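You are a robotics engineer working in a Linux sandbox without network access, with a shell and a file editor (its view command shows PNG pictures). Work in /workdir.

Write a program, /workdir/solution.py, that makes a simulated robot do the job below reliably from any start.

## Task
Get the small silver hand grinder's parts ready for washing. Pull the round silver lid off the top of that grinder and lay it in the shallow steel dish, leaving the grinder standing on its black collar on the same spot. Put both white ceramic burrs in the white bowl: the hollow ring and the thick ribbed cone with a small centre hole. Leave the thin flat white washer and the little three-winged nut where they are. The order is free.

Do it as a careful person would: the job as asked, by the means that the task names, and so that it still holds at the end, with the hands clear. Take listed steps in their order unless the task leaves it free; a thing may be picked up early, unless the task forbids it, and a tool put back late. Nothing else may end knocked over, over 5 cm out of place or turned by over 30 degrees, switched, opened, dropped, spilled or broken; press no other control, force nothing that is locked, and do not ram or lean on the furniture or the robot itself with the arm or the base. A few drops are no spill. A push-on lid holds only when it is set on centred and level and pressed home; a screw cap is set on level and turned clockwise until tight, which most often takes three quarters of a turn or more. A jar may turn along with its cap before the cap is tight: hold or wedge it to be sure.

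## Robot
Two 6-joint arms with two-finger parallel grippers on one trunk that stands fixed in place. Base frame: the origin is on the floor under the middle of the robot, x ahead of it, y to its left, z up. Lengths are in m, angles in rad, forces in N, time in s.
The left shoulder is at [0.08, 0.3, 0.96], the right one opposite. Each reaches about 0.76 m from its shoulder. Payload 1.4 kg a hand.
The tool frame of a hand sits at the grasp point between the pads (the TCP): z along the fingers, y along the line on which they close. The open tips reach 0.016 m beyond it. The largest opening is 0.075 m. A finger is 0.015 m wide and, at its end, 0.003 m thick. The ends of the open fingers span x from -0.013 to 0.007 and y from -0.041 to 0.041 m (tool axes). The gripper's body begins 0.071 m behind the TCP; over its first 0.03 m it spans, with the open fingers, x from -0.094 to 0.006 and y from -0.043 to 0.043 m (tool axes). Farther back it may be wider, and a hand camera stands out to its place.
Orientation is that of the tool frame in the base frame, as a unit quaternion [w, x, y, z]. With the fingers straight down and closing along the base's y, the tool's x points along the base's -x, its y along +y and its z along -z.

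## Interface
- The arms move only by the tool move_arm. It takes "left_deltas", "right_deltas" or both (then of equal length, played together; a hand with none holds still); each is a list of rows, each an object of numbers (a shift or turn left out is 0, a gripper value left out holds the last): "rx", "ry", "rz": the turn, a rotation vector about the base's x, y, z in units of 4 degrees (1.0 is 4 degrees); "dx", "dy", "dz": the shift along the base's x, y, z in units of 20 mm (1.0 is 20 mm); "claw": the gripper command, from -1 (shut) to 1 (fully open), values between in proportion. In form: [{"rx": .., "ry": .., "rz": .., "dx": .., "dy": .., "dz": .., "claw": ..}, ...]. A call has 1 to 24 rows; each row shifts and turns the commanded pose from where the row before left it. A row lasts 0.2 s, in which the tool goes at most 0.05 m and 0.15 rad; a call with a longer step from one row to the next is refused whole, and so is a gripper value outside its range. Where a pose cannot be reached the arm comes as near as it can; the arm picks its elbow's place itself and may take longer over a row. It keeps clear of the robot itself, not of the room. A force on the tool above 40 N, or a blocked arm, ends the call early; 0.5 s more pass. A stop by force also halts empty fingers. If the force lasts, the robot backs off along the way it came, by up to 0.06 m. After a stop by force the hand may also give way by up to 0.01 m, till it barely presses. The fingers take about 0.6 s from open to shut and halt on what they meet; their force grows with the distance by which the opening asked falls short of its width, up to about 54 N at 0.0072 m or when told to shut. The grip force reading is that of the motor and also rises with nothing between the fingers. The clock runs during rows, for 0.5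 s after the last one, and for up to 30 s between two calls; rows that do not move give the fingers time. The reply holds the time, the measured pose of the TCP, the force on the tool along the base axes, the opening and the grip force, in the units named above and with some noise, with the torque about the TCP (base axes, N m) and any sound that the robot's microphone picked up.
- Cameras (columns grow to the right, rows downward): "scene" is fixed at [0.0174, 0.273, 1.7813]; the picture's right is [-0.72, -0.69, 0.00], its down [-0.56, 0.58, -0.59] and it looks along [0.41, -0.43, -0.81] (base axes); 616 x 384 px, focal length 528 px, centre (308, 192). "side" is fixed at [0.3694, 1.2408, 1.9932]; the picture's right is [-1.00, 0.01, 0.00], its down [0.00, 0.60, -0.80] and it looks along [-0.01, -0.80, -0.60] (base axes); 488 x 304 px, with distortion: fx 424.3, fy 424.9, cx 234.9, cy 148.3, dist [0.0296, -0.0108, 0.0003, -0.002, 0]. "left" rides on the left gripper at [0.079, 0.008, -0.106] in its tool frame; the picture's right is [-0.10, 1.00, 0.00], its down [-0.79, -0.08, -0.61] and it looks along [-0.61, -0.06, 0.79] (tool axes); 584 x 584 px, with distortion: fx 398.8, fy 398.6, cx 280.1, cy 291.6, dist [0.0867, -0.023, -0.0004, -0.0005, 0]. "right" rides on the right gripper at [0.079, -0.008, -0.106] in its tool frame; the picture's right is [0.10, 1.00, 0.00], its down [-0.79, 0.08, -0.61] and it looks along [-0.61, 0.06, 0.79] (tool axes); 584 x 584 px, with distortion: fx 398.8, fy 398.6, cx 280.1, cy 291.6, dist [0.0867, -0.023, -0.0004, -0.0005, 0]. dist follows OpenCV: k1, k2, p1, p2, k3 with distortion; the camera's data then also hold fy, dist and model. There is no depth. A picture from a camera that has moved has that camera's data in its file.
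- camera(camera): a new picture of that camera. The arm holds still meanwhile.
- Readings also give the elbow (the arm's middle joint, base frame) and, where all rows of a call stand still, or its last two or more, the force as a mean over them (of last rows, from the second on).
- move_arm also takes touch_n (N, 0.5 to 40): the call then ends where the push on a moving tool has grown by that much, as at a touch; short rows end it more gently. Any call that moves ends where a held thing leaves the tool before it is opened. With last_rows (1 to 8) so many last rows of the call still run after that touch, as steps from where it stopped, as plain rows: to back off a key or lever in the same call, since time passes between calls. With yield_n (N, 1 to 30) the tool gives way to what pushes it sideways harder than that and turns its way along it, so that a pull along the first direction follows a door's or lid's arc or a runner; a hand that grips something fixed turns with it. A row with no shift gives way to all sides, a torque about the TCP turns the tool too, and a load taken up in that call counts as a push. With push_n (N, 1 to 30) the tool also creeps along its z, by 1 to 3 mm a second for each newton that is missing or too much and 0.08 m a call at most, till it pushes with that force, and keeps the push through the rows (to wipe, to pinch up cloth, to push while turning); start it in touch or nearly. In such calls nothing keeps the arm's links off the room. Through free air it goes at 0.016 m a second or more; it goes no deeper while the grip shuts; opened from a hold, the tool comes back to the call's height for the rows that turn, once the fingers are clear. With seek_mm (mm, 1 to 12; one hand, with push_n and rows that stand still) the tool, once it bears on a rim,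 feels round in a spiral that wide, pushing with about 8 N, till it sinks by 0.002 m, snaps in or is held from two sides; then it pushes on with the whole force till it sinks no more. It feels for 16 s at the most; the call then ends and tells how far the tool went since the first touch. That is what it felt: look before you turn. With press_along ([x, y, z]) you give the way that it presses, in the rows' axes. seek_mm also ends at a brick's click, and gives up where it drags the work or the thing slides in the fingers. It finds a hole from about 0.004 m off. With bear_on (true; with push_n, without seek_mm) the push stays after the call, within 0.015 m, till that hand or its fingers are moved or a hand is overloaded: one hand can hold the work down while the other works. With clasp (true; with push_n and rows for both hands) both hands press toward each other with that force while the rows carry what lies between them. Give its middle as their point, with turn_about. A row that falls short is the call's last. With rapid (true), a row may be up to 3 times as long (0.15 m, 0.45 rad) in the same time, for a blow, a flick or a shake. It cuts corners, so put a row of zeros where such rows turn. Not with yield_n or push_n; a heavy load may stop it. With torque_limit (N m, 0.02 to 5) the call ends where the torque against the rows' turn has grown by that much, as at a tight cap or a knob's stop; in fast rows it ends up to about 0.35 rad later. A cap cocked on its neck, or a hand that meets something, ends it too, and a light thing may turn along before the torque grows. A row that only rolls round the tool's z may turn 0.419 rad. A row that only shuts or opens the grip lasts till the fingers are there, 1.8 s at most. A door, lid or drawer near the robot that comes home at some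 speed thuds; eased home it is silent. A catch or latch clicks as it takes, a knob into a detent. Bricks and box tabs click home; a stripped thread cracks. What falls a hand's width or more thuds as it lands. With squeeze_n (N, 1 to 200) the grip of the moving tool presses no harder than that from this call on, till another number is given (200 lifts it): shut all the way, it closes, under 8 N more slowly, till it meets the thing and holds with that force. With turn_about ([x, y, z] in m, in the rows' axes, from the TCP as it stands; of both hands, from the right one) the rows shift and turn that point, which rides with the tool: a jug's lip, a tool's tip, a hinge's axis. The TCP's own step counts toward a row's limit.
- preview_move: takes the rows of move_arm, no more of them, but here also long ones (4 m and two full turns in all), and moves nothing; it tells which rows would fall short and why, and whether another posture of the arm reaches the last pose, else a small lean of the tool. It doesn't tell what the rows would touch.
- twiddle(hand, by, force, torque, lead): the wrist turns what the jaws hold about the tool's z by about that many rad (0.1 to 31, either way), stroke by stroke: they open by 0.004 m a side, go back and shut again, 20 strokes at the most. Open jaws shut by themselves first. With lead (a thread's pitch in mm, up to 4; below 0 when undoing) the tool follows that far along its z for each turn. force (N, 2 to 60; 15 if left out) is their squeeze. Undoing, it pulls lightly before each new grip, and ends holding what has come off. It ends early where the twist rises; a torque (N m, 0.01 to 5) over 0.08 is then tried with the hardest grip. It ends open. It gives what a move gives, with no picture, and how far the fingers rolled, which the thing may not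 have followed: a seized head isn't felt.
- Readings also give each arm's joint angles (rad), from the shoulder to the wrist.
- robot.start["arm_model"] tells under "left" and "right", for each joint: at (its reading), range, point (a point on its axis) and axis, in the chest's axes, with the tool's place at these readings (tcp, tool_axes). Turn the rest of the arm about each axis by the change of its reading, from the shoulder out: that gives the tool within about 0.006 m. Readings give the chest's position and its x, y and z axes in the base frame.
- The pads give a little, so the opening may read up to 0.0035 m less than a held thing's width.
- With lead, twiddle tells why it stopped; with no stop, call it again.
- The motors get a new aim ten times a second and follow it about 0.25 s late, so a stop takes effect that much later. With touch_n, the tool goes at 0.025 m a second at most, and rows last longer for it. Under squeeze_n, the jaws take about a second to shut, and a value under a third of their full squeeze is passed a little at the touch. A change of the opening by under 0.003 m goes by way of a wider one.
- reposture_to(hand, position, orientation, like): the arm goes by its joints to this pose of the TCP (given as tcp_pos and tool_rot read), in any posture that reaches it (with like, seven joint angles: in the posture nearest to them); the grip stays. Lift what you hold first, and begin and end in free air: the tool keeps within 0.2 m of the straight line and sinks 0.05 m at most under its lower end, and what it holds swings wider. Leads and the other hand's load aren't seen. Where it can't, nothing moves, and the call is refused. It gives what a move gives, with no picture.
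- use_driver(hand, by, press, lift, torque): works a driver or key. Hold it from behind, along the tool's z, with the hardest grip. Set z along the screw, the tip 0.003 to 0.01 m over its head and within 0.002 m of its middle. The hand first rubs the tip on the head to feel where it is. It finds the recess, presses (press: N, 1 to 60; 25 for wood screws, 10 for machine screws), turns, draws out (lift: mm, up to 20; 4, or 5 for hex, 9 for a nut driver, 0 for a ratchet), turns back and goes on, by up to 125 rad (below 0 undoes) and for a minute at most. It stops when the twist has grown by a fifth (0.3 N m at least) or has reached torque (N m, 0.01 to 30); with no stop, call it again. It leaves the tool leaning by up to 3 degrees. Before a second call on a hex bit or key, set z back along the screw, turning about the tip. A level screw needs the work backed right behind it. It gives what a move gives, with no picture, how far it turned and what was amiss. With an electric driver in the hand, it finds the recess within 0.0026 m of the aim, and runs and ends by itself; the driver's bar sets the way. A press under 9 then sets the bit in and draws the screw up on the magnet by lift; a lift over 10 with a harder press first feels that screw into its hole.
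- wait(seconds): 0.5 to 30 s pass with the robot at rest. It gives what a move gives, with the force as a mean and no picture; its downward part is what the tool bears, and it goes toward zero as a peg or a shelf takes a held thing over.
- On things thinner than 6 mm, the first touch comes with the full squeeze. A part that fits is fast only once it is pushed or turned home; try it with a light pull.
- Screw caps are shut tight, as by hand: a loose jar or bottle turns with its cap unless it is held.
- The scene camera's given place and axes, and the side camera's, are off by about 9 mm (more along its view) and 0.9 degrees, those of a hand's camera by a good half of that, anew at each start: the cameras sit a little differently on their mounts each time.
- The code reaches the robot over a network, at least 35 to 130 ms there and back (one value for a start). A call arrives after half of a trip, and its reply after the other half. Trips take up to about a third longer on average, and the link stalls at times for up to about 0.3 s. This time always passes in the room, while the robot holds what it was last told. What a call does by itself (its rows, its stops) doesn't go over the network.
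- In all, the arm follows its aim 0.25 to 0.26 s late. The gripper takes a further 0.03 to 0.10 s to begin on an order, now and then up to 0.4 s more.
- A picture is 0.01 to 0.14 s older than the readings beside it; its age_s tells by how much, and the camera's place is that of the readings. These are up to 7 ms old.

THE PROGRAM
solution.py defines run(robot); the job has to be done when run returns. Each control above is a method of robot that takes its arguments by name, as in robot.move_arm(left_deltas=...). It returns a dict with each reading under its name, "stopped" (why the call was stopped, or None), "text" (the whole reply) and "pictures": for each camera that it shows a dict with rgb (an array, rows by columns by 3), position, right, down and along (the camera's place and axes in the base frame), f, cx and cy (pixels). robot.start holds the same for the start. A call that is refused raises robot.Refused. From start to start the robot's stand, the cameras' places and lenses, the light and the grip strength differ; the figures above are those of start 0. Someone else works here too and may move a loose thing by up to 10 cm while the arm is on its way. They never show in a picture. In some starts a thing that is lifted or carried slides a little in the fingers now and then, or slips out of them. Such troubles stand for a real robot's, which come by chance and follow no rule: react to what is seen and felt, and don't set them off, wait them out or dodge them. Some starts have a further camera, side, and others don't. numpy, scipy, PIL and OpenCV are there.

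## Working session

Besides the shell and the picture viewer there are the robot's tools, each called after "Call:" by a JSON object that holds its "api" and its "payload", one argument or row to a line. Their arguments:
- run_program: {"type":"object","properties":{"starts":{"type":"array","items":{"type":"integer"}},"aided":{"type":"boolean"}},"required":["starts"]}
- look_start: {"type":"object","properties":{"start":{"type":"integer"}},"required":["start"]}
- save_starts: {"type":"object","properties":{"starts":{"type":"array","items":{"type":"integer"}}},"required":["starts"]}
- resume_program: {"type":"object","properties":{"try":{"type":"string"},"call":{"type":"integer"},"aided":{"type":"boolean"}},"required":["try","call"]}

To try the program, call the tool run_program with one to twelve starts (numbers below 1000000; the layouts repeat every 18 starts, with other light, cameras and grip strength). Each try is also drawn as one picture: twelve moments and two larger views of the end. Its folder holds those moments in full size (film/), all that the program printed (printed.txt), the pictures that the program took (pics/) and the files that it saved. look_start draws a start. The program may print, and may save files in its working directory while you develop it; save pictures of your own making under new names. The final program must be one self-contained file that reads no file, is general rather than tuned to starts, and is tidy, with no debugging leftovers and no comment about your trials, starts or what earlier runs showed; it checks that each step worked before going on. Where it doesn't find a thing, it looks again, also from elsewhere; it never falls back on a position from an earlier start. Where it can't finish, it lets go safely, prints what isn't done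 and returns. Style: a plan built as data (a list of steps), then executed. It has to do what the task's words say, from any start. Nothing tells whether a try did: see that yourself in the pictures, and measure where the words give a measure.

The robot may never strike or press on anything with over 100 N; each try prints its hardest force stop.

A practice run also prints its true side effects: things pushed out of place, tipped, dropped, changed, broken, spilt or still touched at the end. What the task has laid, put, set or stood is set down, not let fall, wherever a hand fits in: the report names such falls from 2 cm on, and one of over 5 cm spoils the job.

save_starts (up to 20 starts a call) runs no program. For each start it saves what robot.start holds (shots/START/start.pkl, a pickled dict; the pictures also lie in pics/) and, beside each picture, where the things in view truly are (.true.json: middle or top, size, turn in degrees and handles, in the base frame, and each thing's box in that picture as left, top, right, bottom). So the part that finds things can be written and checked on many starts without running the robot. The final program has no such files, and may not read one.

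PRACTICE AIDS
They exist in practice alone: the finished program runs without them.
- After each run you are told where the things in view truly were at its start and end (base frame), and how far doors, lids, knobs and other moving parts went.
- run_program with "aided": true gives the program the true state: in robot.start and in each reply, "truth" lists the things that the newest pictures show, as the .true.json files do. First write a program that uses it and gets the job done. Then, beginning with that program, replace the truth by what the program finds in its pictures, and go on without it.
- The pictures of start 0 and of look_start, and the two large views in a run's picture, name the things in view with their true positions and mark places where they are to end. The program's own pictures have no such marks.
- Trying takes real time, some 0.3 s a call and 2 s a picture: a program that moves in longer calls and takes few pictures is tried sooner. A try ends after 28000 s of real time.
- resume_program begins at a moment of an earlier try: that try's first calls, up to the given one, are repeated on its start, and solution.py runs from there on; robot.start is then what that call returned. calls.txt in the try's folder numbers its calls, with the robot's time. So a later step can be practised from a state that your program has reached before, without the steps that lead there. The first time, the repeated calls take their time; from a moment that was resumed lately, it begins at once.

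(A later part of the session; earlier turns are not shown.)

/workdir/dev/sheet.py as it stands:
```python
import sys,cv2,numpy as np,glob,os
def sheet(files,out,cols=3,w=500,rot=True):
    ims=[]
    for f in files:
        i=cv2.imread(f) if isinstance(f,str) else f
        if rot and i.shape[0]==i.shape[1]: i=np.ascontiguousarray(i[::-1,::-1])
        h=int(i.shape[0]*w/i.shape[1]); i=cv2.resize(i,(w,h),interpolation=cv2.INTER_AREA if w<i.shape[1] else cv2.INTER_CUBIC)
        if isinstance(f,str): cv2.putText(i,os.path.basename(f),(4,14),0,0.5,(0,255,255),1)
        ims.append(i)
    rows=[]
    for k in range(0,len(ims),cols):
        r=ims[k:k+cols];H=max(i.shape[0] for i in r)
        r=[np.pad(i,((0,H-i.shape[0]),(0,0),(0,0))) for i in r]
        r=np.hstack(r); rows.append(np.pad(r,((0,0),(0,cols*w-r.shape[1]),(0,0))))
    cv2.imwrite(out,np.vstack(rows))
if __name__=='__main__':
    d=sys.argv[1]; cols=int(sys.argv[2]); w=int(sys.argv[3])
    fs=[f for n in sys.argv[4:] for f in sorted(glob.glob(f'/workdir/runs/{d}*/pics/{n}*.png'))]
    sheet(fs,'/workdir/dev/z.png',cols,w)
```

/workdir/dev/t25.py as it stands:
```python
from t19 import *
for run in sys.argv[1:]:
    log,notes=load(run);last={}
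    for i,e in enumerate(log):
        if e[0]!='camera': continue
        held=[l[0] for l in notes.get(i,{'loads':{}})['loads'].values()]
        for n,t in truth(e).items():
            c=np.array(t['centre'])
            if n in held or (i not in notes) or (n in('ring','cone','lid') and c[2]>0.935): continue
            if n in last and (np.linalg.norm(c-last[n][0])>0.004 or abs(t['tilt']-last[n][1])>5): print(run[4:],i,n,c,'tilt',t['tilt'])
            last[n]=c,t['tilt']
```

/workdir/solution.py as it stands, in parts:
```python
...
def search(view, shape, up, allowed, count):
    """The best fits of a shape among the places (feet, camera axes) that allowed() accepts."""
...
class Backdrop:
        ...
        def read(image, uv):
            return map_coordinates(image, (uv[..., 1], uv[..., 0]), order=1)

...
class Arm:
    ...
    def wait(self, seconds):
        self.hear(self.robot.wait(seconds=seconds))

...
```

View /workdir/runs/044_start106/film.png

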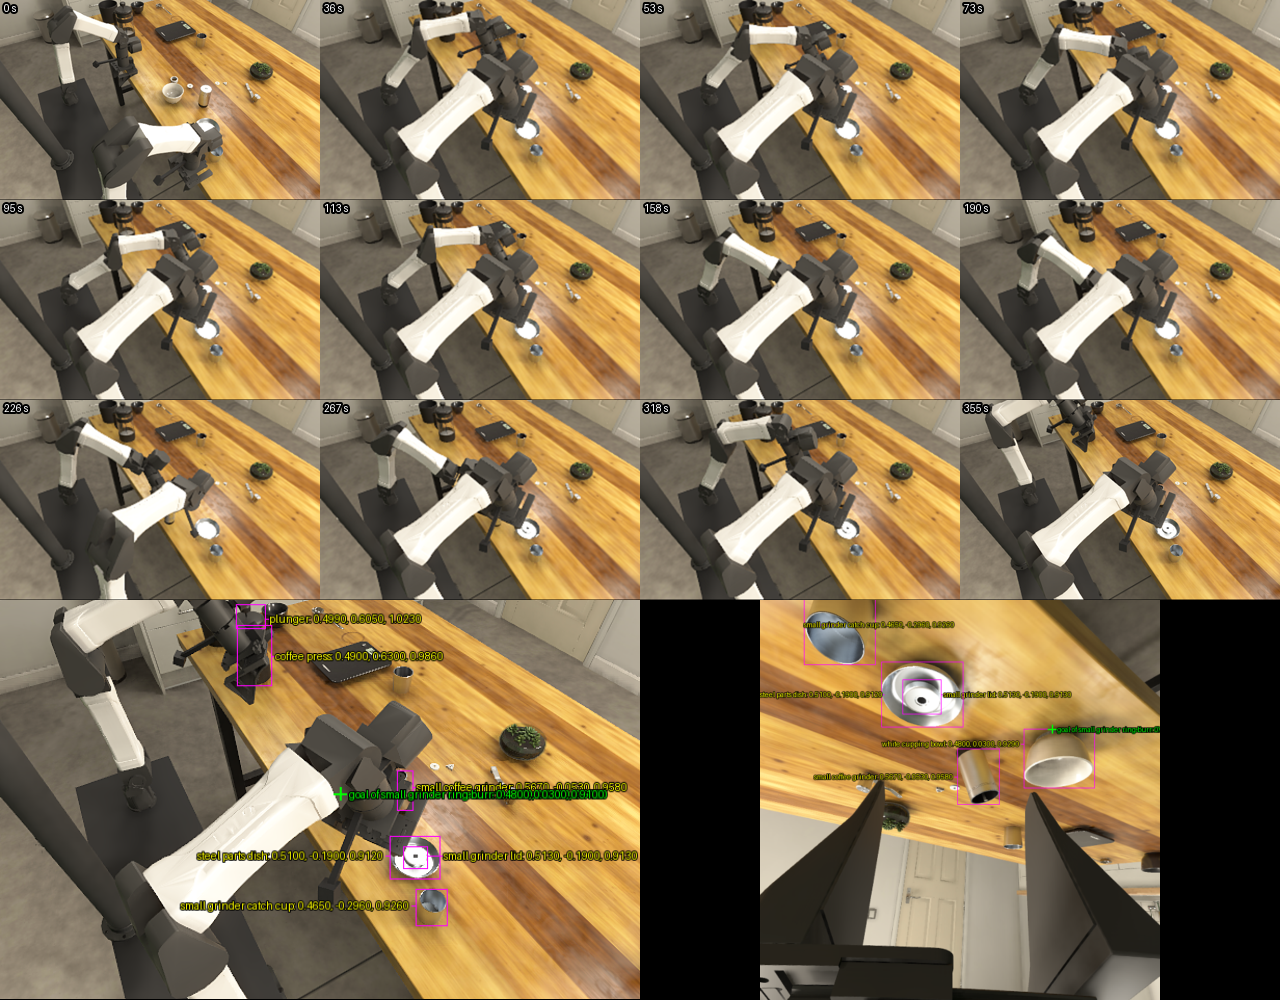

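```bash
cd /workdir/runs/044_start106; cp /workdir/solution.py /workdir/dev/final_044.py; ls; cat printed.txt; awk '{print $1,$2,$4}' calls.txt | sed -n 135,215p | tr '\n' ';'; ls pics | grep png | tr '\n' ' '; cat /workdir/dev/show.py
```

```text
calls.txt
film
film.png
pics
printed.txt
solution.py
Not confirmed: that the grinder is where it belongs.
135 231.8 move_arm;136 232.8 move_arm;137 234.0 move_arm;138 235.5 wait;139 236.5 move_arm;140 238.7 move_arm;141 240.1 move_arm;142 244.7 move_arm;143 244.8 camera;144 248.3 move_arm;145 248.4 camera;146 251.3 move_arm;147 252.3 move_arm;148 254.7 move_arm;149 256.7 move_arm;150 256.8 camera;151 260.1 move_arm;152 261.0 move_arm;153 261.1 camera;154 263.3 move_arm;155 263.4 camera;156 267.3 move_arm;157 267.3 camera;158 271.4 move_arm;159 271.7 camera;160 275.6 move_arm;161 276.6 move_arm;162 277.5 move_arm;163 277.6 camera;164 280.8 move_arm;165 280.8 camera;166 283.3 move_arm;167 283.4 camera;168 283.6 camera;169 285.4 move_arm;170 286.4 move_arm;171 287.4 move_arm;172 288.3 move_arm;173 289.3 move_arm;174 290.3 move_arm;175 291.3 move_arm;176 292.2 move_arm;177 293.4 move_arm;178 294.7 wait;179 294.7 camera;180 296.0 move_arm;181 298.1 wait;182 300.5 move_arm;183 300.6 camera;184 306.1 move_arm;185 306.8 move_arm;186 307.0 camera;187 310.8 move_arm;188 311.6 move_arm;189 311.7 camera;190 315.4 move_arm;191 317.8 move_arm;192 318.6 move_arm;193 318.7 camera;194 322.6 move_arm;195 324.6 move_arm;196 325.4 move_arm;197 325.4 camera;198 330.4 move_arm;199 332.4 move_arm;200 333.2 move_arm;201 333.3 camera;202 336.8 move_arm;203 338.6 move_arm;204 339.4 move_arm;205 339.4 camera;206 342.4 move_arm;207 344.6 move_arm;208 345.4 move_arm;209 345.4 camera;210 348.7 move_arm;211 350.9 move_arm;212 351.7 move_arm;213 351.8 camera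;214 355.3 move_arm;000_left.png 000_right.png 000_scene.png 000_side.png 003_left.png 005_left.png 010_right.png 013_right.png 015_left.png 016_right.png 020_left.png 023_left.png 042_left.png 045_left.png 051_left.png 055_left.png 059_left.png 076_left.png 079_left.png 090_left.png 092_left.png 100_left.png 104_left.png 107_left.png 110_left.png 119_left.png 121_left.png 124_left.png 127_left.png 130_left.png 136_left.png 139_right.png 142_right.png 147_right.png 169_right.png 171_right.png 177_right.png 180_right.png 182_left.png 185_left.png 187_left.png 191_left.png 193_left.png 196_left.png 197_left.png 208_left.png 213_left.png 216_left.png 219_right.png 224_left.png 228_right.png 232_left.png 237_right.png 241_left.png 245_right.png import sys,pickle
from p4_job import *
from sheet import sheet
def load(run):
    d=f'/workdir/runs/{run}/';return pickle.load(open(d+'log.pkl','rb')),{n['i']:n for n in pickle.load(open(d+'notes.pkl','rb'))}
def pic(log,notes,i,k=1):
    name,p=list(log[i][2]['pictures'].items())[0];v=View(p);im=cv2.resize(v.rgb[...,::-1],None,fx=k,fy=k).copy()
    for n,(foot,axis,cov,note) in notes.get(i,{'fits':{}})['fits'].items():
        P,T,sh=SHAPES[n].outline(foot,axis)
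        for u in v.pixels(P)[sh]: cv2.circle(im,tuple(np.round((u+.5)*k-.5).astype(int)),2,(0,255,0),-1)
    if im.shape[0]==im.shape[1]: im=np.ascontiguousarray(im[::-1,::-1])
    cv2.putText(im,f'{i} {name}',(5,22),0,0.8,(0,255,255),2)
    return im
if __name__=='__main__':
    cols,w=int(sys.argv[1]),int(sys.argv[2]);ims=[]
    for a in sys.argv[3:]:
        if 'start' in a: log,notes=load(a)
        else: ims.append(pic(log,notes,int(a)))
    sheet(ims,'z.png',cols,w,rot=False)
```

```bash
cd /workdir/dev; python3 - <<'E'
import cv2,numpy as np
d='/workdir/runs/044_start106/pics/'
ims=[]
for n in ('119','121','197','208','213','216'):
    im=np.ascontiguousarray(cv2.imread(d+n+'_left.png')[::-1,::-1]); cv2.putText(im,n,(5,22),0,0.8,(0,255,255),2); ims.append(im)
cv2.imwrite('z.png',np.vstack([np.hstack(ims[:3]),np.hstack(ims[3:])]))
E
cat logger.py; cat sum.sh
```

```text
import pickle, time, traceback, glob
np.set_printoptions(precision=4, suppress=True, linewidth=220)
TRUE_NAMES = {'ring burr': 'ring', 'cone burr': 'cone', 'cupping bowl': 'bowl', 'parts dish': 'dish', 'small coffee grinder': 'grinder',
              'catch cup': 'cup', 'click washer': 'washer', 'small grinder lid': 'lid'}


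def _named():
    named = {k: v for k, v in globals().items() if isinstance(v, (type, Shape)) and not k.startswith('_')}
    named.update({'shape ' + k: v for k, v in SHAPES.items()})
    named['LOG'] = LOG
    return named


class _Saver(pickle.Pickler):
    def persistent_id(self, obj):
        return self.ids.get(id(obj))


class _Loader(pickle.Unpickler):
    def persistent_load(self, key):
        return _named()[key]


class Logged:
    def __init__(self, robot):
        self.robot, self.start, self.Refused, self.log = robot, robot.start, robot.Refused, [('start', {}, robot.start)]
        self.notes, self.t0, self.file = [], time.process_time(), open('trace.txt', 'w')

    def __getattr__(self, name):
        def call(**kw):
            reply = (name == 'move_arm' and self.drop(kw)) or getattr(self.robot, name)(**kw)
            self.log.append((name, kw, reply))
            return reply
        return call

    def drop(self, kw):
        # drop.txt: lines of "thing, which long move with it, share of that move"
        keys = ('dx', 'dy', 'dz', 'rx', 'ry', 'rz')
        for arm, (name, _) in getattr(self, 'the_job', self).__dict__.get('loads', {}).items():
            rows, key = kw.get(arm.name + '_deltas', []), arm.name + '_deltas'
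            for d in self.drops:
                if d[0] == name:
                    if sum(np.linalg.norm([r.get(k, 0) for k in keys[:3]]) for r in rows) > (0.4 if name == 'grinder' else 1.5):
                        d[1] = int(d[1]) - 1
                    if d[1] == 0:
                        self.drops.remove(d)
                        m = min(max(int(len(rows) * float(d[2])), 2), 16)
                        rows = [dict(r) for r in rows[:m]]
                        rows[m - 2]['claw'] = float(2 * (arm.opening + 0.008) / WIDEST - 1)
                        reply = self.robot.move_arm(**{key: rows + [{'dz': 0.0}] * 3 + [{'claw': -1.0}] + [{'dz': 0.0}] * 4})
                        aim, scale = arm.aim, np.repeat([0.02, 4 * DEG], 3)
                        for r in rows:
                            aim = moved(aim, np.array([r.get(k, 0) for k in keys]) * scale)
                        arm.note(reply)
                        self.robot.move_arm(**{key: [dict(zip(keys, (difference(aim, arm.read) / scale).tolist()))]})
                        self.say('DROPPED', name, 'at', reply[arm.name + '_tcp_pos'])
                        return dict(reply, stopped='dropped')
                    break

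    def truth(self):
        return {v: t for t in self.log[-1][2].get('truth', []) for k, v in TRUE_NAMES.items() if t['name'].endswith(k)}

    def true(self, name):
        t = self.truth().get(name)
        return t and (t['centre'], t['tilt'])

    def say(self, *a, **k):
        _print(f'{len(self.log) - 1:3d}', *a, file=self.file, flush=True)

    def skips(self, words):
        if self.skip_to == words:
            self.skip_to = None
        return self.skip_to

    def step(self, job, words):
        self.say('STEP', words, 'T%.0f' % max(r[2].get('time_s', 0) for r in self.log))
        with open(f'snap_{len(self.log) - 1}.pkl', 'wb') as file:
            saver = _Saver(file)
            saver.ids = {id(v): k for k, v in _named().items()}
            saver.dump((job, words))

    def job(self):
        self.skip_to = None
        self.drops = [l.split() for l in open('/workdir/dev/drop.txt').read().split('\n') if l.strip()]
        rng = np.random.default_rng(int(self.start['pictures']['left']['rgb'].sum()) if 'left' in self.start['pictures'] else 0)
        for d in self.drops:
            if '-' in d[1]: d[1] = rng.integers(int(d[1][0]), int(d[1][2]) + 1)
            if d[2] == 'r': d[2] = rng.uniform(0.2, 1)
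        if self.start.get('time_s') == 0:
            self.the_job = Job(self)
            return self.the_job
        run, call = open('/workdir/dev/resume.txt').read().split()
        job, self.skip_to = _Loader(open(f'/workdir/runs/{run}/snap_{call}.pkl', 'rb')).load()
        self.log = [('old', {}, {})] * int(call) + self.log
        self.the_job = job
        return job

    def looked(self, job, arm, view, seen):
        T, W = self.truth(), job.world
        def err(n):
            return ' (%.0f %.0f)' % tuple((W[n][:2] - T[n]['centre'][:2]) * 1e3) if n in T else ''
        self.say('look', arm.name[0], ' '.join('%.1f' % v for v in W[arm.name] * np.repeat([1e3, 1 / DEG], 3)), '|',
                 ' '.join(f"{n[:4]} {f.note[0]:.2f}/{f.note[1]:.0f}{'*' if f.note[2] else ''}{err(n)}" for n, f in seen.items()), 't%.0f' % (time.process_time() - self.t0))
        self.notes.append(dict(i=len(self.log) - 1, arm=arm.name, error=W[arm.name].copy(), mount=arm.eye.mount, told=arm.eye.told, opening=arm.opening,
                               loads={a.name: l for a, l in job.loads.items()}, inside=dict(job.inside), things={n: W[n].copy() for n in W.known},
                               fits={n: (f.foot, f.axis, f.cov, f.note) for n, f in seen.items()}))

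    def moved(self, arm):
        self.say('   move', arm.name[0], ' '.join('%.1f' % v for v in arm.last), 'F', arm.force, 'w', arm.opening)


_run, _print = run, print


def run(robot):
    global LOG, print
    robot = LOG = Logged(robot)
    print = LOG.say
    try:
        _run(robot)
    except SystemExit:
        pass
    except Exception:
        print(traceback.format_exc())
        _print(traceback.format_exc()[-300:])
    finally:
        pickle.dump(robot.log, open('log.pkl', 'wb'))
        pickle.dump(robot.notes, open('notes.pkl', 'wb'))
#!/bin/bash
# compact story of runs
cd /workdir/runs
for r in $1*; do echo; echo "== $r"; grep "STEP\|Trouble\|RELEASED\|DROPPED\|contains\|BLOCKED\|Not \|Error\|REACH${2:+\\|$2}" $r/trace.txt | sed 's/  */ /g; s/STEP //; s/the //g; s/ T[0-9]*$//; s/put \(.*\) burr in bowl/\U\1/; s/stopped in row//; s/; commanded.*//; s/REACH.*(row/REACH(/; s/(1 is at shoulder)//' | cut -c1-${3:-100} | tr '\n' '|'; done; echo
```

View /workdir/dev/z.png

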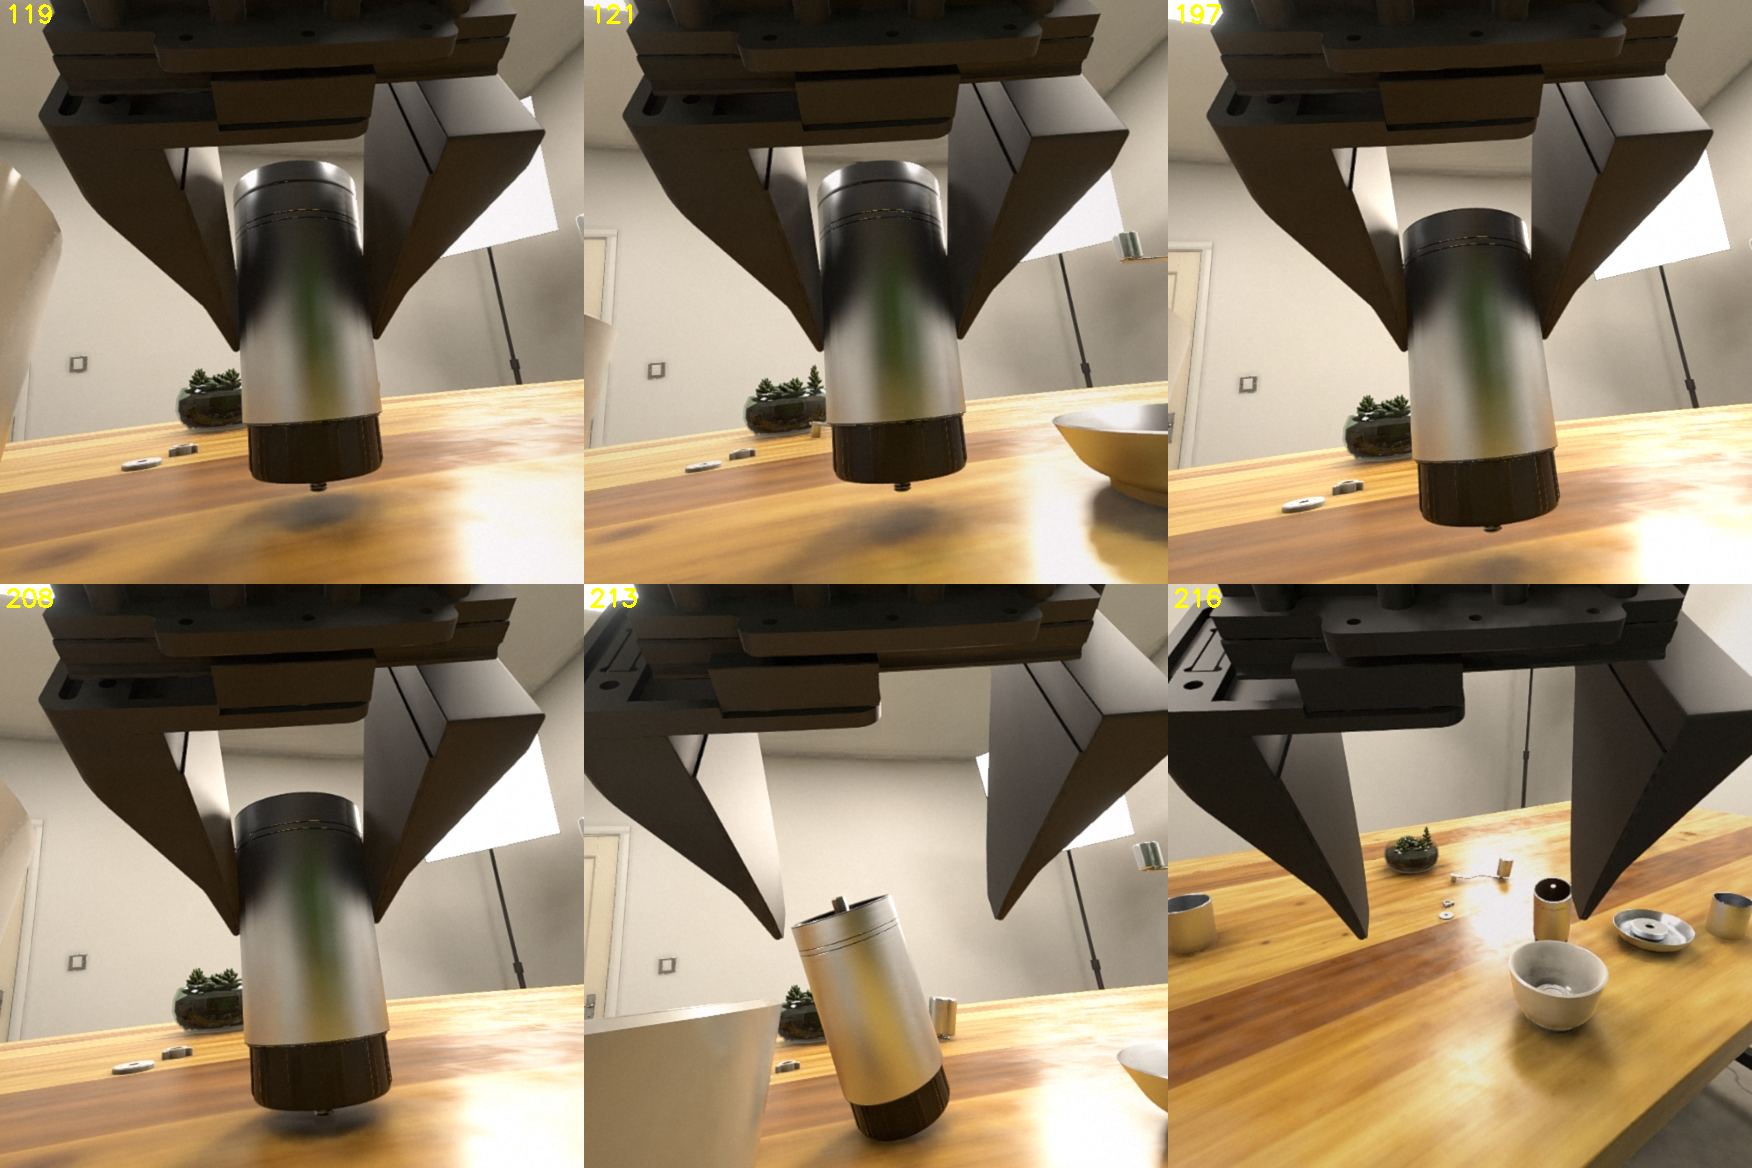

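```bash
cd /workdir/dev; cat > exp_rel.py <<'E'
import numpy as np, pickle
def run(robot):
    log=[]
    def say(tag,r):
        log.append((tag,r))
        t=[t for t in r.get('truth',[]) if t['name'].endswith('coffee grinder')]
        print(tag,r.get('time_s'),r.get('left_tcp_pos'),r.get('left_tool_rot'),r.get('left_wrist_force'),r.get('left_moment'),r.get('left_gripper_width'),r.get('left_gripper_force'),t and (t[0]['centre'],t[0]['tilt']))
    say('start',robot.start)
    say('wait',robot.wait(seconds=0.5))
    say('cam',robot.camera(camera='left'))
    say('open',robot.move_arm(left_deltas=[{'claw':1.0}]))
    say('cam',robot.camera(camera='left'))
    for _ in range(3):
        say('wait',robot.wait(seconds=0.5))
        say('cam',robot.camera(camera='left'))
    pickle.dump(log,open('log.pkl','wb'))
E
cp exp_rel.py ../solution.py
```

```text
(no output)
```

Call:
{"api": "resume_program", "payload": {
  "try": "044_start106",
  "call": 179,
  "aided": true
}}

```text
start 106: the program ran to its end; ended at 300 s after 10 calls; force stops 0; side effects: none; picture: runs/045_start106/film.png
truly, at the start (base frame, m): small coffee grinder middle [0.58, -0.07, 0.961], turned 90.0 degrees; small grinder cone burr middle [0.59, 0.05, 0.908], turned 90.0 degrees; white cupping bowl middle [0.48, 0.03, 0.929], turned 90.0 degrees; small grinder ring burr middle [0.55, 0.13, 0.907], turned 90.0 degrees; small grinder catch cup middle [0.465, -0.296, 0.926], turned 90.0 degrees; steel parts dish middle [0.51, -0.19, 0.912], turned 90.0 degrees; dark roast jar middle [0.45, -0.64, 0.947], turned 90.0 degrees; small grinder lid middle [0.58, -0.07, 1.0], turned 90.0 degrees; coffee press middle [0.49, 0.63, 0.986], turned 110.0 degrees; dark roast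 jar lid middle [0.45, -0.64, 0.996], turned 90.0 degrees; plunger middle [0.499, 0.605, 1.023], turned 110.0 degrees
truly, at the end (base frame, m): small coffee grinder middle [0.579, -0.07, 0.961], turned 88.0 degrees; small grinder cone burr middle [0.481, 0.031, 0.915], turned 130.0 degrees; white cupping bowl middle [0.48, 0.03, 0.929], turned 90.0 degrees; small grinder ring burr middle [0.481, 0.031, 0.914], turned 78.0 degrees; small grinder shaft middle [0.579, -0.07, 0.945], turned to 0.0 degrees (shut 0.0, open 360.0); small grinder lid middle [0.513, -0.19, 0.913], turned -66.0 degrees; steel parts dish middle [0.51, -0.19, 0.912], turned 90.0 degrees; small grinder click washer middle [0.725, 0.008, 0.902], turned 105.0 degrees; small grinder adjustment nut middle [0.755, -0.012, 0.903], turned 130.0 degrees; small grinder catch cup middle [0.465, -0.296, 0.926], turned 90.0 degrees; small grinder crank knob middle [0.798, -0.169, 0.923], turned to -0.0 degrees (shut 0.0, open 360.0); small grinder crank handle middle [0.817, -0.121, 0.902], turned -112.0 degrees; glass succulent planter middle [0.95, -0.05, 0.942], turned 90.0 degrees; dark roast jar lid middle [0.45, -0.64, 0.996], turned 90.0 degrees
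truly, parts that move: small grinder crank knob turns from 0 (shut) to 360 (open) degrees: -0 at the start, -0 to -0 on the way, -0 at the end; tall grinder crank knob turns from 0 (shut) to 360 (open) degrees: 0 at the start, 0 to 0 on the way, 0 at the end; small grinder shaft turns from 0 (shut) to 360 (open) degrees: 0 at the start, 0 to 0 on the way, 0 at the end
start 294.7 [0.5624, -0.0723, 0.9877] [0.574, 0.047, 0.814, -0.079] [-2.7, 2.2, -0.8] [-0.05, 0.07, 0.0] 0.0461 56.7 ([0.58, -0.069, 0.961], 1)
wait 295.8 [0.5625, -0.0723, 0.9877] [0.574, 0.047, 0.814, -0.079] [-3.8, 2.8, -0.3] [-0.01, 0.0, -0.02] 0.0461 56.4 ([0.58, -0.069, 0.961], 1)
cam None None None None None None None ([0.58, -0.069, 0.961], 1)
open 296.9 [0.5628, -0.0719, 0.9877] [0.574, 0.047, 0.814, -0.079] [-2.0, 1.8, -1.0] [0.01, 0.06, 0.02] 0.075 0.2 ([0.579, -0.07, 0.961], 0)
cam None None None None None None None ([0.579, -0.07, 0.961], 0)
wait 298.0 [0.5629, -0.0719, 0.9878] [0.574, 0.047, 0.814, -0.079] [-3.1, 2.6, -0.1] [0.0, 0.01, 0.03] 0.075 0.0 ([0.579, -0.07, 0.961], 0)
cam None None None None None None None ([0.579, -0.07, 0.961], 0)
wait 299.1 [0.5629, -0.0719, 0.9878] [0.574, 0.047, 0.814, -0.079] [-3.0, 2.8, -0.4] [0.02, 0.02, 0.06] 0.075 0.0 ([0.579, -0.07, 0.961], 0)
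cam None None None None None None None ([0.579, -0.07, 0.961], 0)
wait 300.3 [0.5629, -0.0719, 0.9878] [0.574, 0.047, 0.814, -0.079] [-2.7, 3.0, 0.3] [0.0, -0.02, 0.02] 0.075 0.0 ([0.579, -0.07, 0.961], 0)
cam None None None None None None None ([0.579, -0.07, 0.961], 0)
```

```bash
cd /workdir/dev; cat > exp_see.py <<'E'
import numpy as np, pickle
def run(robot):
    log=[]
    def say(tag,r):
        log.append((tag,r))
        t=[t for t in r.get('truth',[]) if t['name'].endswith('coffee grinder')]
        print(tag,r.get('time_s'),r.get('left_tcp_pos'),r.get('left_tool_rot'),r.get('left_wrist_force'),r.get('left_gripper_width'),t and (t[0]['centre'],t[0]['tilt']))
    say('start',robot.start)
    for _ in range(5):
        say('cam',robot.camera(camera='left'))
    say('wait',robot.wait(seconds=1))
    say('cam',robot.camera(camera='left'))
    pickle.dump(log,open('log.pkl','wb'))
E
cp exp_see.py ../solution.py
```

```text
(no output)
```

Call:
{"api": "resume_program", "payload": {
  "try": "044_start106",
  "call": 180,
  "aided": true
}}

```text
start 106: the program ran to its end; ended at 298 s after 7 calls; force stops 0; side effects: grinder is still touched; picture: runs/046_start106/film.png
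truly, at the start (base frame, m): small coffee grinder middle [0.58, -0.07, 0.961], turned 90.0 degrees; small grinder cone burr middle [0.59, 0.05, 0.908], turned 90.0 degrees; white cupping bowl middle [0.48, 0.03, 0.929], turned 90.0 degrees; small grinder ring burr middle [0.55, 0.13, 0.907], turned 90.0 degrees; small grinder catch cup middle [0.465, -0.296, 0.926], turned 90.0 degrees; steel parts dish middle [0.51, -0.19, 0.912], turned 90.0 degrees; dark roast jar middle [0.45, -0.64, 0.947], turned 90.0 degrees; small grinder lid middle [0.58, -0.07, 1.0], turned 90.0 degrees; coffee press middle [0.49, 0.63, 0.986], turned 110.0 degrees; dark roast jar lid middle [0.45, -0.64, 0.996], turned 90.0 degrees; plunger middle [0.499, 0.605, 1.023], turned 110.0 degrees
truly, at the end (base frame, m): small coffee grinder middle [0.576, -0.078, 0.96], turned 88.0 degrees; small grinder cone burr middle [0.481, 0.031, 0.915], turned 130.0 degrees; white cupping bowl middle [0.48, 0.03, 0.929], turned 90.0 degrees; small grinder ring burr middle [0.481, 0.031, 0.914], turned 78.0 degrees; small grinder shaft middle [0.577, -0.076, 0.945], turned to 0.0 degrees (shut 0.0, open 360.0); small grinder lid middle [0.513, -0.19, 0.913], turned -66.0 degrees; steel parts dish middle [0.51, -0.19, 0.912], turned 90.0 degrees; small grinder click washer middle [0.725, 0.008, 0.902], turned 105.0 degrees; small grinder adjustment nut middle [0.755, -0.012, 0.903], turned 130.0 degrees; small grinder catch cup middle [0.465, -0.296, 0.926], turned 90.0 degrees; small grinder crank knob middle [0.798, -0.169, 0.923], turned to -0.0 degrees (shut 0.0, open 360.0); small grinder crank handle middle [0.817, -0.121, 0.902], turned -112.0 degrees; glass succulent planter middle [0.95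, -0.05, 0.942], turned 90.0 degrees
truly, parts that move: small grinder shaft turns from 0 (shut) to 360 (open) degrees: 0 at the start, 0 to 0 on the way, 0 at the end; small grinder crank knob turns from 0 (shut) to 360 (open) degrees: -0 at the start, -0 to -0 on the way, -0 at the end
start 296.0 [0.5629, -0.0721, 0.9876] [0.574, 0.046, 0.814, -0.079] [-3.4, 2.7, -0.4] 0.075 ([0.576, -0.078, 0.96], 9)
cam None None None None None ([0.576, -0.078, 0.96], 9)
cam None None None None None ([0.576, -0.078, 0.96], 9)
cam None None None None None ([0.576, -0.078, 0.96], 9)
cam None None None None None ([0.576, -0.078, 0.96], 9)
cam None None None None None ([0.576, -0.078, 0.96], 9)
wait 298.0 [0.563, -0.0722, 0.9877] [0.574, 0.046, 0.814, -0.079] [-3.5, 2.4, -0.5] 0.075 ([0.576, -0.078, 0.96], 9)
cam None None None None None ([0.576, -0.078, 0.96], 9)
```

```bash
cd /workdir/dev; cp final_044.py ../solution.py; cd ../runs; for n in $(ls | cut -c1-3 | sort -u); do f=$(ls -d ${n}_* | head -1); c=$(ls -d ${n}_* | wc -l); s=$(python3 - $f/solution.py <<'E'
import sys,re
s=open(sys.argv[1]).read()
m=re.search(r"    def (stand_grinder|stand|set_grinder|let_go)\(.*?(?=\n    def |\n\n\n)",s,re.S)
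if m:
    b=m.group(0); print(' | '.join(l.strip()[:70] for l in b.split('\n') if re.search('claw|release|squeeze',l)))
E
); echo "$f x$c: $s"; done | awk -F': ' '{if($2!=p) print; p=$2}' | cut -c1-330; grep -h "RELEASED" 030_start39/trace.txt; cd ../dev; python3 t25.py 030_start39 2>&1 | tail -4; grep -n "grinder" /workdir/runs/030_start39/trace.txt | tail -3 | cut -c1-200
```

```text
013_start4 x1: self.release(arm, 0.03)
017_start0 x3: self.release(arm, WIDEST)
029_start30 x1: 
030_start27 x10: self.release(arm, WIDEST)
031_start39 x1: 
033_start39 x1: self.release(arm, WIDEST)
045_start106 x1: 
146   RELEASED 0 [-0.  -0.5  0.   0.2 -0.3  0.2] jump [-0.  -0.4  1.5 -0.1 -0.1  0.4]
start39 57 ring [0.427 0.033 0.914] tilt 0
start39 79 cone [0.427 0.032 0.915] tilt 0
start39 148 grinder [ 0.699 -0.143  0.924] tilt 90
start39 148 dish [ 0.457 -0.194  0.912] tilt 0
152:128 STEP bring the grinder back T245
162:138 STEP stand the grinder on its spot T258
211:180 Not confirmed: that the grinder is where it belongs.
```

```bash
cd /workdir/runs; grep -H "RELEASED" 04[0-3]_*/trace.txt | sed 's/trace.txt//; s/  */ /g' | cut -c1-130; for r in 040_start44 042_start61; do grep -A0 "level\|backdrop\|held" $r/trace.txt | tail -5 | cut -c1-220; done
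```

```text
040_start44/:151 RELEASED 0 [-0. 1.1 -0. -0.2 0.2 0.2] jump [ 0.5 -0.9 1.1 0. 0.1 -0. ]
040_start45/:177 RELEASED 0 [-0.1 -0.4 -0.1 0.1 0.3 -0.3] jump [-0. -0.8 1.1 0.1 0. -0.1]
040_start46/:172 RELEASED 0 [-1.1 1. -0. 0.2 0.2 -0. ] jump [ 2.2 -0.1 0.1 -0.1 0. -0.1]
040_start47/:183 RELEASED 0 [-0.7 0.9 0. -0.3 -0.1 0.3] jump [ 1.6 -0.4 0.5 -0.1 -0. 0.1]
040_start48/:167 RELEASED 0 [ 1.5 -0.6 0.1 -0.3 -0.3 -0. ] jump [ 1. 0.5 -0.2 0.2 0.4 -0.1]
040_start49/:196 RELEASED 1 [-0.5 0.6 -0.1 0.1 -0.1 -0. ] jump [ 1.5 -0.5 0.6 -0. -0.1 0.1]
040_start50/:189 RELEASED 0 [-1.1 0.3 -0. -0.3 -0.1 0. ] jump [ 1.4 -0.4 0.6 0. -0.1 0.2]
040_start51/:164 RELEASED 0 [ 1. 1.4 -0.2 -0. -0.1 0.3] jump [ 1.7 0.1 1.6 -0.1 -0.1 0.1]
040_start52/:220 RELEASED 1 [ 1.1 -2.3 -0.2 -0. -0.2 0.1] jump [-0.2 -1.1 1.5 -0.1 -0. 0.2]
040_start53/:169 RELEASED 1 [ 0.5 -0.2 0. -0.1 -0.2 0. ] jump [-0.2 -0.9 1.9 0. -0.1 -0. ]
040_start54/:137 RELEASED 0 [ 0.5 2.6 0.4 -0.1 -0. 0.2] jump [ 1.3 -2.2 2.8 -0. -0.1 -0.1]
040_start55/:164 RELEASED 1 [ 1.6 0.6 -0.4 0.4 0. 0.2] jump [ 1.5 -0.9 1.6 -0.2 -0.4 0.2]
041_start45/:157 RELEASED 0 [ 1.2 -0.4 -0.1 -0.1 -0. 0.3] jump [-0.4 -0.4 0.4 0.3 0.2 0.1]
041_start46/:155 RELEASED 0 [ 0.5 -0.9 0.1 -0.1 -0.2 -0.3] jump [ 2. 0. -0.4 -0.1 0. -0.1]
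041_start52/:170 RELEASED 0 [ 0.6 1.4 -0.1 0.1 -0.1 0.1] jump [ 1.1 -0.4 1.5 -0.1 -0. 0.2]
041_start56/:175 RELEASED 0 [-1.4 0.2 0.1 -0.1 -0.2 0.1] jump [ 0.7 0. -0.5 -0. 0.1 -0.2]
041_start57/:136 RELEASED 0 [ 0.1 1.1 0.1 0.2 -0.3 0.5] jump [-0.7 -0.9 1.1 0. 0. 0.1]
041_start60/:148 RELEASED 1 [ 0.5 -1.2 0.1 -0.3 -0.3 -0.3] jump [-0.9 -1.4 1.9 0.1 0.1 -0. ]
042_start58/:176 RELEASED 0 [ 0.2 2.4 0.1 0.1 -0.1 0.5] jump [ 1.3 -0.6 1.3 -0.2 -0. -0.2]
042_start59/:162 RELEASED 0 [ 1.1 -0.9 -0.1 -0.3 -0.2 -0.1] jump [ 1.3 -0.7 -0.5 -0. 0.2 -0. ]
042_start61/:183 RELEASED 0 [-1.6 1.8 -0. 0.2 0.3 0.4] jump [ 1.7 -0.6 0.4 -0.2 -0.2 0. ]
042_start62/:176 RELEASED 0 [ 0.4 1.2 -0.3 -0. 0.6 0.6] jump [ 1.1 0.1 2.3 -0. -0.4 0.3]
042_start63/:175 RELEASED 0 [ 0.6 -0.1 -0.1 -0.2 -0.2 0.1] jump [ 1.1 -0.4 1.4 -0.1 -0.1 -0.1]
042_start64/:166 RELEASED 0 [ 0.8 -0.9 -0.1 0.1 0.2 0.2] jump [ 0.1 -0.5 1.7 0. 0. -0. ]
042_start65/:186 RELEASED 0 [-1.8 0.9 0. 0.2 -0. -0. ] jump [ 1.3 -0.3 1.2 0. 0. -0. ]
042_start66/:155 RELEASED 0 [-0.9 -1.5 0. -0.2 -0.4 -0.2] jump [1.5 0.2 0.3 0.3 0. 0.2]
042_start67/:181 RELEASED 0 [-0.3 1.1 0.1 0. -0. 0.2] jump [ 1. -0.8 0.8 -0.1 -0. 0. ]
042_start68/:185 RELEASED 0 [-0.3 -0.6 -0. -0.1 -0.2 -0.2] jump [ 1.3 -0.2 -0.1 0.2 -0. -0. ]
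042_start69/:186 RELEASED 1 [-1.6 2.3 -0. 0.5 0.3 0.4] jump [ 1.2 -0.7 1.9 -0.1 -0.1 -0. ]
042_start70/:170 RELEASED 0 [ 0.3 0.3 -0.2 -0.1 -0.2 0. ] jump [-0.1 -0.1 0.3 0.1 0.2 0.1]
043_start62/:193 RELEASED 0 [ 0.7 0.5 0. 0.1 -0.2 0.1] jump [ 0.2 -0.7 1.3 -0.1 -0.1 -0.1]
139    held 0.83 1 in hand [ 1.   1.1 -0.2 -0.   0.3  0.1] foot [0.2 0.9 8.6] tilt [ 0.64 -1.03] ([0.581, -0.07, 0.969], 1)
--
146   level 6 [-0.4  0.4  1.   0.1  0.2  0.2]
149    backdrop [ 0.6  0.3 -0.1  0.   0.   0. ] lead [ 0.2 -0.6  1.5  0.1 -0.1  0. ]
149    held 0.85 1 in hand [ 1.   1.1 -0.2  0.   0.3 -0. ] foot [-0.   1.1 -0. ] tilt [0.2  0.23] ([0.58, -0.069, 0.961], 0)
174    held 0.82 1 in hand [ 1.2  0.2 -0.5 -0.   0.5  0.1] foot [-0.4  0.2  9. ] tilt [ 1.3  -0.69] ([0.63, -0.071, 0.97], 1)
--
178   level 3 [ 1.2 -0.7  0.6 -0.3 -0.3  0.1]
181    backdrop [ 1.1  1.5 -0.1  0.   0.   0.2] lead [ 2.5 -1.3  1.5 -0.5 -0.6  0.1]
181    held 0.76 1 in hand [ 1.1  0.2 -0.5 -0.   0.4  0.1] foot [-1.6  1.8 -0. ] tilt [ 0.27 -0.18] ([0.629, -0.068, 0.961], 0)
```

```bash
cd /workdir/runs; ls -d 01[4-6]_* 029_* 03[1-2]_* | tr '\n' ' '; for r in 029_start30 031_start39 032_start39; do [ -d $r ] || continue; echo "=== $r"; wc -l < $r/solution.py; [ $(wc -l < $r/solution.py) -lt 80 ] && cat $r/solution.py; head -30 $r/printed.txt | cut -c1-170; done; ls ../dev | grep -v "^t[0-9]*.py\|^e[0-9]*.py" | tr '\n' ' '
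```

```text
014_start4 015_start4 016_start4 029_start30 031_start39 032_start39 === 029_start30
6
import numpy as np, cv2
def run(robot):
    for cam in ('right','left','scene'):
        r=robot.camera(camera=cam)
        cv2.imwrite(f'q_{cam}.png', r['pictures'][cam]['rgb'][...,::-1])
        print(cam,[(t['name'][-11:],t['centre'],t['tilt']) for t in r.get('truth',[]) if t['name'].endswith(('coffee grinder','grinder lid'))])
right [('fee grinder', [0.418, -0.109, 1.025], 5), ('grinder lid', [0.419, -0.112, 1.066], 5)]
left [('fee grinder', [0.418, -0.109, 1.025], 5), ('grinder lid', [0.419, -0.112, 1.066], 5)]
scene [('fee grinder', [0.418, -0.109, 1.025], 5), ('grinder lid', [0.419, -0.112, 1.066], 5)]
=== 031_start39
6
def run(robot):
    def say(r):
        g=[(t['centre'],t['tilt']) for t in r.get('truth',[]) if t['name'].endswith('coffee grinder')]
        print(r['time_s'],r['left_gripper_width'],r['left_gripper_force'],r['left_tcp_pos'],g)
    say(robot.move_arm(left_deltas=[{'claw':1.0}]))
    say(robot.wait(seconds=1))
266.0 0.0749 0.2 [0.5281, -0.053, 0.9603] [([0.53, -0.071, 0.961], 0)]
267.6 0.0749 0.1 [0.5281, -0.053, 0.9603] [([0.53, -0.071, 0.961], 0)]
=== 032_start39
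8
import time
def run(robot):
    def say(r):
        g=[(t['centre'],t['tilt']) for t in r.get('truth',[]) if t['name'].endswith('coffee grinder')]
        print(r['time_s'],r['left_gripper_width'],r['left_gripper_force'],r['left_tcp_pos'],g)
    time.sleep(0.5)
    say(robot.move_arm(left_deltas=[{'claw':1.0}]))
    say(robot.wait(seconds=1))
266.5 0.0749 0.1 [0.528, -0.0534, 0.9603] [([0.53, -0.071, 0.961], 0)]
268.1 0.0749 0.1 [0.5281, -0.0534, 0.9603] [([0.53, -0.071, 0.961], 0)]
a1.py a2.py a3.py a4.py a5.py a6.py args.txt base.py build.py contains.pkl data.py dev_solution_043.py drop.txt ed.py exp_rel.py exp_see.py final_044.py fingerfit.py fits.pkl g1.py g2.py g3.py g4.py gfits.pkl kin.py ld.py logger.py m0.png m1.png m2.png montage.py mounts.pkl o1.txt o2.txt objfit.py old old19_p4.py old22_p1.py old22_p2.py old22_p4.py old23_p4.py old24_p1.py old24_p2.py old24_p3.py old24_p4.py old2_p4.py old30_p1.py old30_p4.py old31_p4.py old32_p1_vision.py old32_p2_world.py old32_p3_arm.py old32_p4_job.py old33_p1_vision.py old33_p2_world.py old33_p3_arm.py old33_p4_job.py old3_p4.py old_p3.py old_p4.py p1_vision.py p2_world.py p3_arm.py p4_job.py poses.pkl pulls.pkl refit.py rep.sh resume.txt s2.sh sheet.py show.py sol_keep.py sum.sh t1.txt tests.py tri.py vis0.py x1.py x2.py x3.py x4.py x5.py x6.py x7.py x8.py x9.py z.png z_cone.png z_lid.png z_ring.png 
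```

```bash
cd /workdir/dev; sed -n 141,149p ../runs/030_start39/calls.txt | tr '\n' ';'; grep "held\|level\|goal grinder" ../runs/030_start39/trace.txt | tail -12 | cut -c1-170; cp exp_see.py ../solution.py
```

```text
141 261.7 s move_arm;142 263.5 s move_arm;143 264.9 s wait;144 265.0 s camera;145 266.5 s move_arm;146 268.6 s wait;147 271.0 s move_arm;148 271.1 s camera;149 277.4 s move_arm; 25 Trouble: the left arm was stopped (stopped in row 8 (left hand): the held thing left the tool; the commanded pose is now the measured one).
 79   goal grinder [ 0.527 -0.061  0.958] yaw -75 pitch 65
 93    held 0.89 1 in hand [ 0.8  0.3 -0.2  0.1  0.1 -0.1] foot [-0.2  1.4  5.2] tilt [ 0.46 -0.56] ([0.53, -0.07, 0.964], 1)
 96    held 0.87 1 in hand [ 0.9  0.3 -0.3  0.1  0.1 -0.1] foot [-27.9 -29.1  10. ] tilt [-0.49 -0.31] ([0.5, -0.102, 0.967], 1)
 96   goal grinder [ 0.5   -0.105  1.026] yaw 80 pitch 55
133    held 0.82 1 in hand [ 0.9  0.4 -0.3 -0.   0.3  0. ] foot [-28.4 -30.3  11.2] tilt [-0.6  -0.17] ([0.499, -0.108, 0.968], 1)
138    held 0.78 1 in hand [ 0.9  0.4 -0.4 -0.   0.3  0. ] foot [-0.   1.2  6.3] tilt [ 0.41 -0.21] ([0.528, -0.077, 0.965], 1)
139    held 0.77 1 in hand [ 0.8  0.4 -0.3 -0.   0.3  0. ] foot [-1.4 -5.6  4.8] tilt [ 0.45 -0.23] ([0.528, -0.077, 0.965], 1)
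141   level 1 [-0.1  0.3  0.5 -0.1 -0.2  0.2]
144    held 0.78 1 in hand [ 0.9  0.4 -0.4 -0.   0.4  0.1] foot [-0.  -0.5  0. ] tilt [-0.28 -0.25] ([0.53, -0.071, 0.961], 0)
```

Call:
{"api": "resume_program", "payload": {
  "try": "030_start39",
  "call": 145,
  "aided": true
}}

```text
start 39: the program ran to its end; ended at 269 s after 7 calls; force stops 0; side effects: grinder tipped; grinder was pushed out of place; picture: runs/047_start39/film.png
truly, at the start (base frame, m): small coffee grinder middle [0.53, -0.07, 0.961], turned 90.0 degrees; small grinder cone burr middle [0.54, 0.05, 0.908], turned 90.0 degrees; white cupping bowl middle [0.43, 0.03, 0.929], turned 90.0 degrees; small grinder ring burr middle [0.5, 0.13, 0.907], turned 90.0 degrees; dark roast jar lid middle [0.4, -0.64, 0.996], turned 90.0 degrees; dark roast jar middle [0.4, -0.64, 0.947], turned 90.0 degrees; small grinder catch cup middle [0.415, -0.296, 0.926], turned 90.0 degrees; plunger middle [0.449, 0.605, 1.023], turned 110.0 degrees; coffee press middle [0.44, 0.63, 0.986], turned 110.0 degrees; steel parts dish middle [0.46, -0.19, 0.912], turned 90.0 degrees; small grinder lid middle [0.53, -0.07, 1.0], turned 90.0 degrees
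truly, at the end (base frame, m): small coffee grinder middle [0.705, -0.143, 0.924], turned -1.0 degrees; small grinder cone burr middle [0.427, 0.032, 0.915], turned 76.0 degrees; white cupping bowl middle [0.43, 0.03, 0.929], turned 90.0 degrees; small grinder ring burr middle [0.427, 0.033, 0.914], turned 73.0 degrees; small grinder lid middle [0.463, -0.192, 0.913], turned 5.0 degrees; steel parts dish middle [0.457, -0.194, 0.912], turned 88.0 degrees; small grinder click washer middle [0.675, 0.008, 0.902], turned 105.0 degrees; small grinder burr spring middle [0.705, -0.108, 0.924], slid to 0.0025 (shut 0.0, open 0.002); small grinder adjustment nut middle [0.705, -0.012, 0.903], turned 130.0 degrees; small grinder shaft middle [0.705, -0.128, 0.924], turned to 0.3 degrees (shut 0.0, open 360.0); small grinder catch cup middle [0.415, -0.296, 0.926], turned 90.0 degrees; small grinder crank knob middle [0.748, -0.169, 0.923], turned to -0.1 degrees (shut 0.0, open 360.0); small grinder crank handle middle [0.767, -0.121, 0.902], turned -112.0 degrees; glass succulent planter middle [0.9, -0.05, 0.942], turned 90.0 degrees; dark roast jar lid middle [0.4, -0.64, 0.996], turned 90.0 degrees
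truly, parts that move: small grinder crank knob turns from 0 (shut) to 360 (open) degrees: -0 at the start, -0.1 to -0 on the way, -0.1 at the end; tall grinder crank knob turns from 0 (shut) to 360 (open) degrees: 0 at the start, 0 to 0 on the way, 0 at the end; small grinder shaft turns from 0 (shut) to 360 (open) degrees: 0.3 at the start, 0.3 to 0.3 on the way, 0.3 at the end; small grinder burr spring slides from 0 (shut) to 2 (open) mm: 2.5 at the start, 2.5 to 2.5 on the way, 2.5 at the end
start 266.5 [0.528, -0.0534, 0.9603] [0.421, 0.495, 0.674, -0.353] [-1.1, 2.5, 1.0] 0.0749 ([0.521, -0.096, 0.958], 26)
cam None None None None None ([0.514, -0.117, 0.952], 48)
cam None None None None None ([0.511, -0.136, 0.937], 72)
cam None None None None None ([0.525, -0.139, 0.931], 79)
cam None None None None None ([0.546, -0.142, 0.924], 90)
cam None None None None None ([0.566, -0.143, 0.924], 90)
wait 268.8 [0.5281, -0.0534, 0.9603] [0.421, 0.495, 0.674, -0.353] [-1.6, 0.9, -0.5] 0.0749 ([0.709, -0.143, 0.924], 90)
cam None None None None None ([0.706, -0.143, 0.924], 90)
```

```bash
cd /workdir/dev; cat > exp_rock.py <<'E'
import numpy as np, pickle, time
def run(robot):
    log=[]
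    def note(k,tag,r):
        p=r.get('pictures',{}).get('left') if tag.startswith('cam') else None
        t=[t for t in r.get('truth',[]) if t['name'].endswith('coffee grinder')]
        log.append((k,tag,{x:r.get(x) for x in ('time_s','left_tcp_pos','left_tool_rot','left_gripper_width','left_gripper_force')},p,t and (t[0]['centre'],t[0]['tilt'])))
        return t and t[0]['tilt']
    try:
        for k in range(16):
            soft=[None,12][k%2]
            note(k,'shut',robot.move_arm(left_deltas=[{'claw':-1.0}],squeeze_n=200))
            if soft: note(k,'soft',robot.move_arm(left_deltas=[{'claw':-1.0}],squeeze_n=soft))
            note(k,'wait',robot.wait(seconds=0.6))
            note(k,'cam0',robot.camera(camera='left'))
            note(k,'open',robot.move_arm(left_deltas=[{'claw':1.0,'dz':1e-4}]))
            for _ in range(4):
                note(k,'cam',robot.camera(camera='left'))
            note(k,'wait',robot.wait(seconds=2))
            if note(k,'cam1',robot.camera(camera='left'))>15: break
    finally:
        pickle.dump(log,open('log.pkl','wb'))
E
cp exp_rock.py ../solution.py
```

```text
(no output)
```

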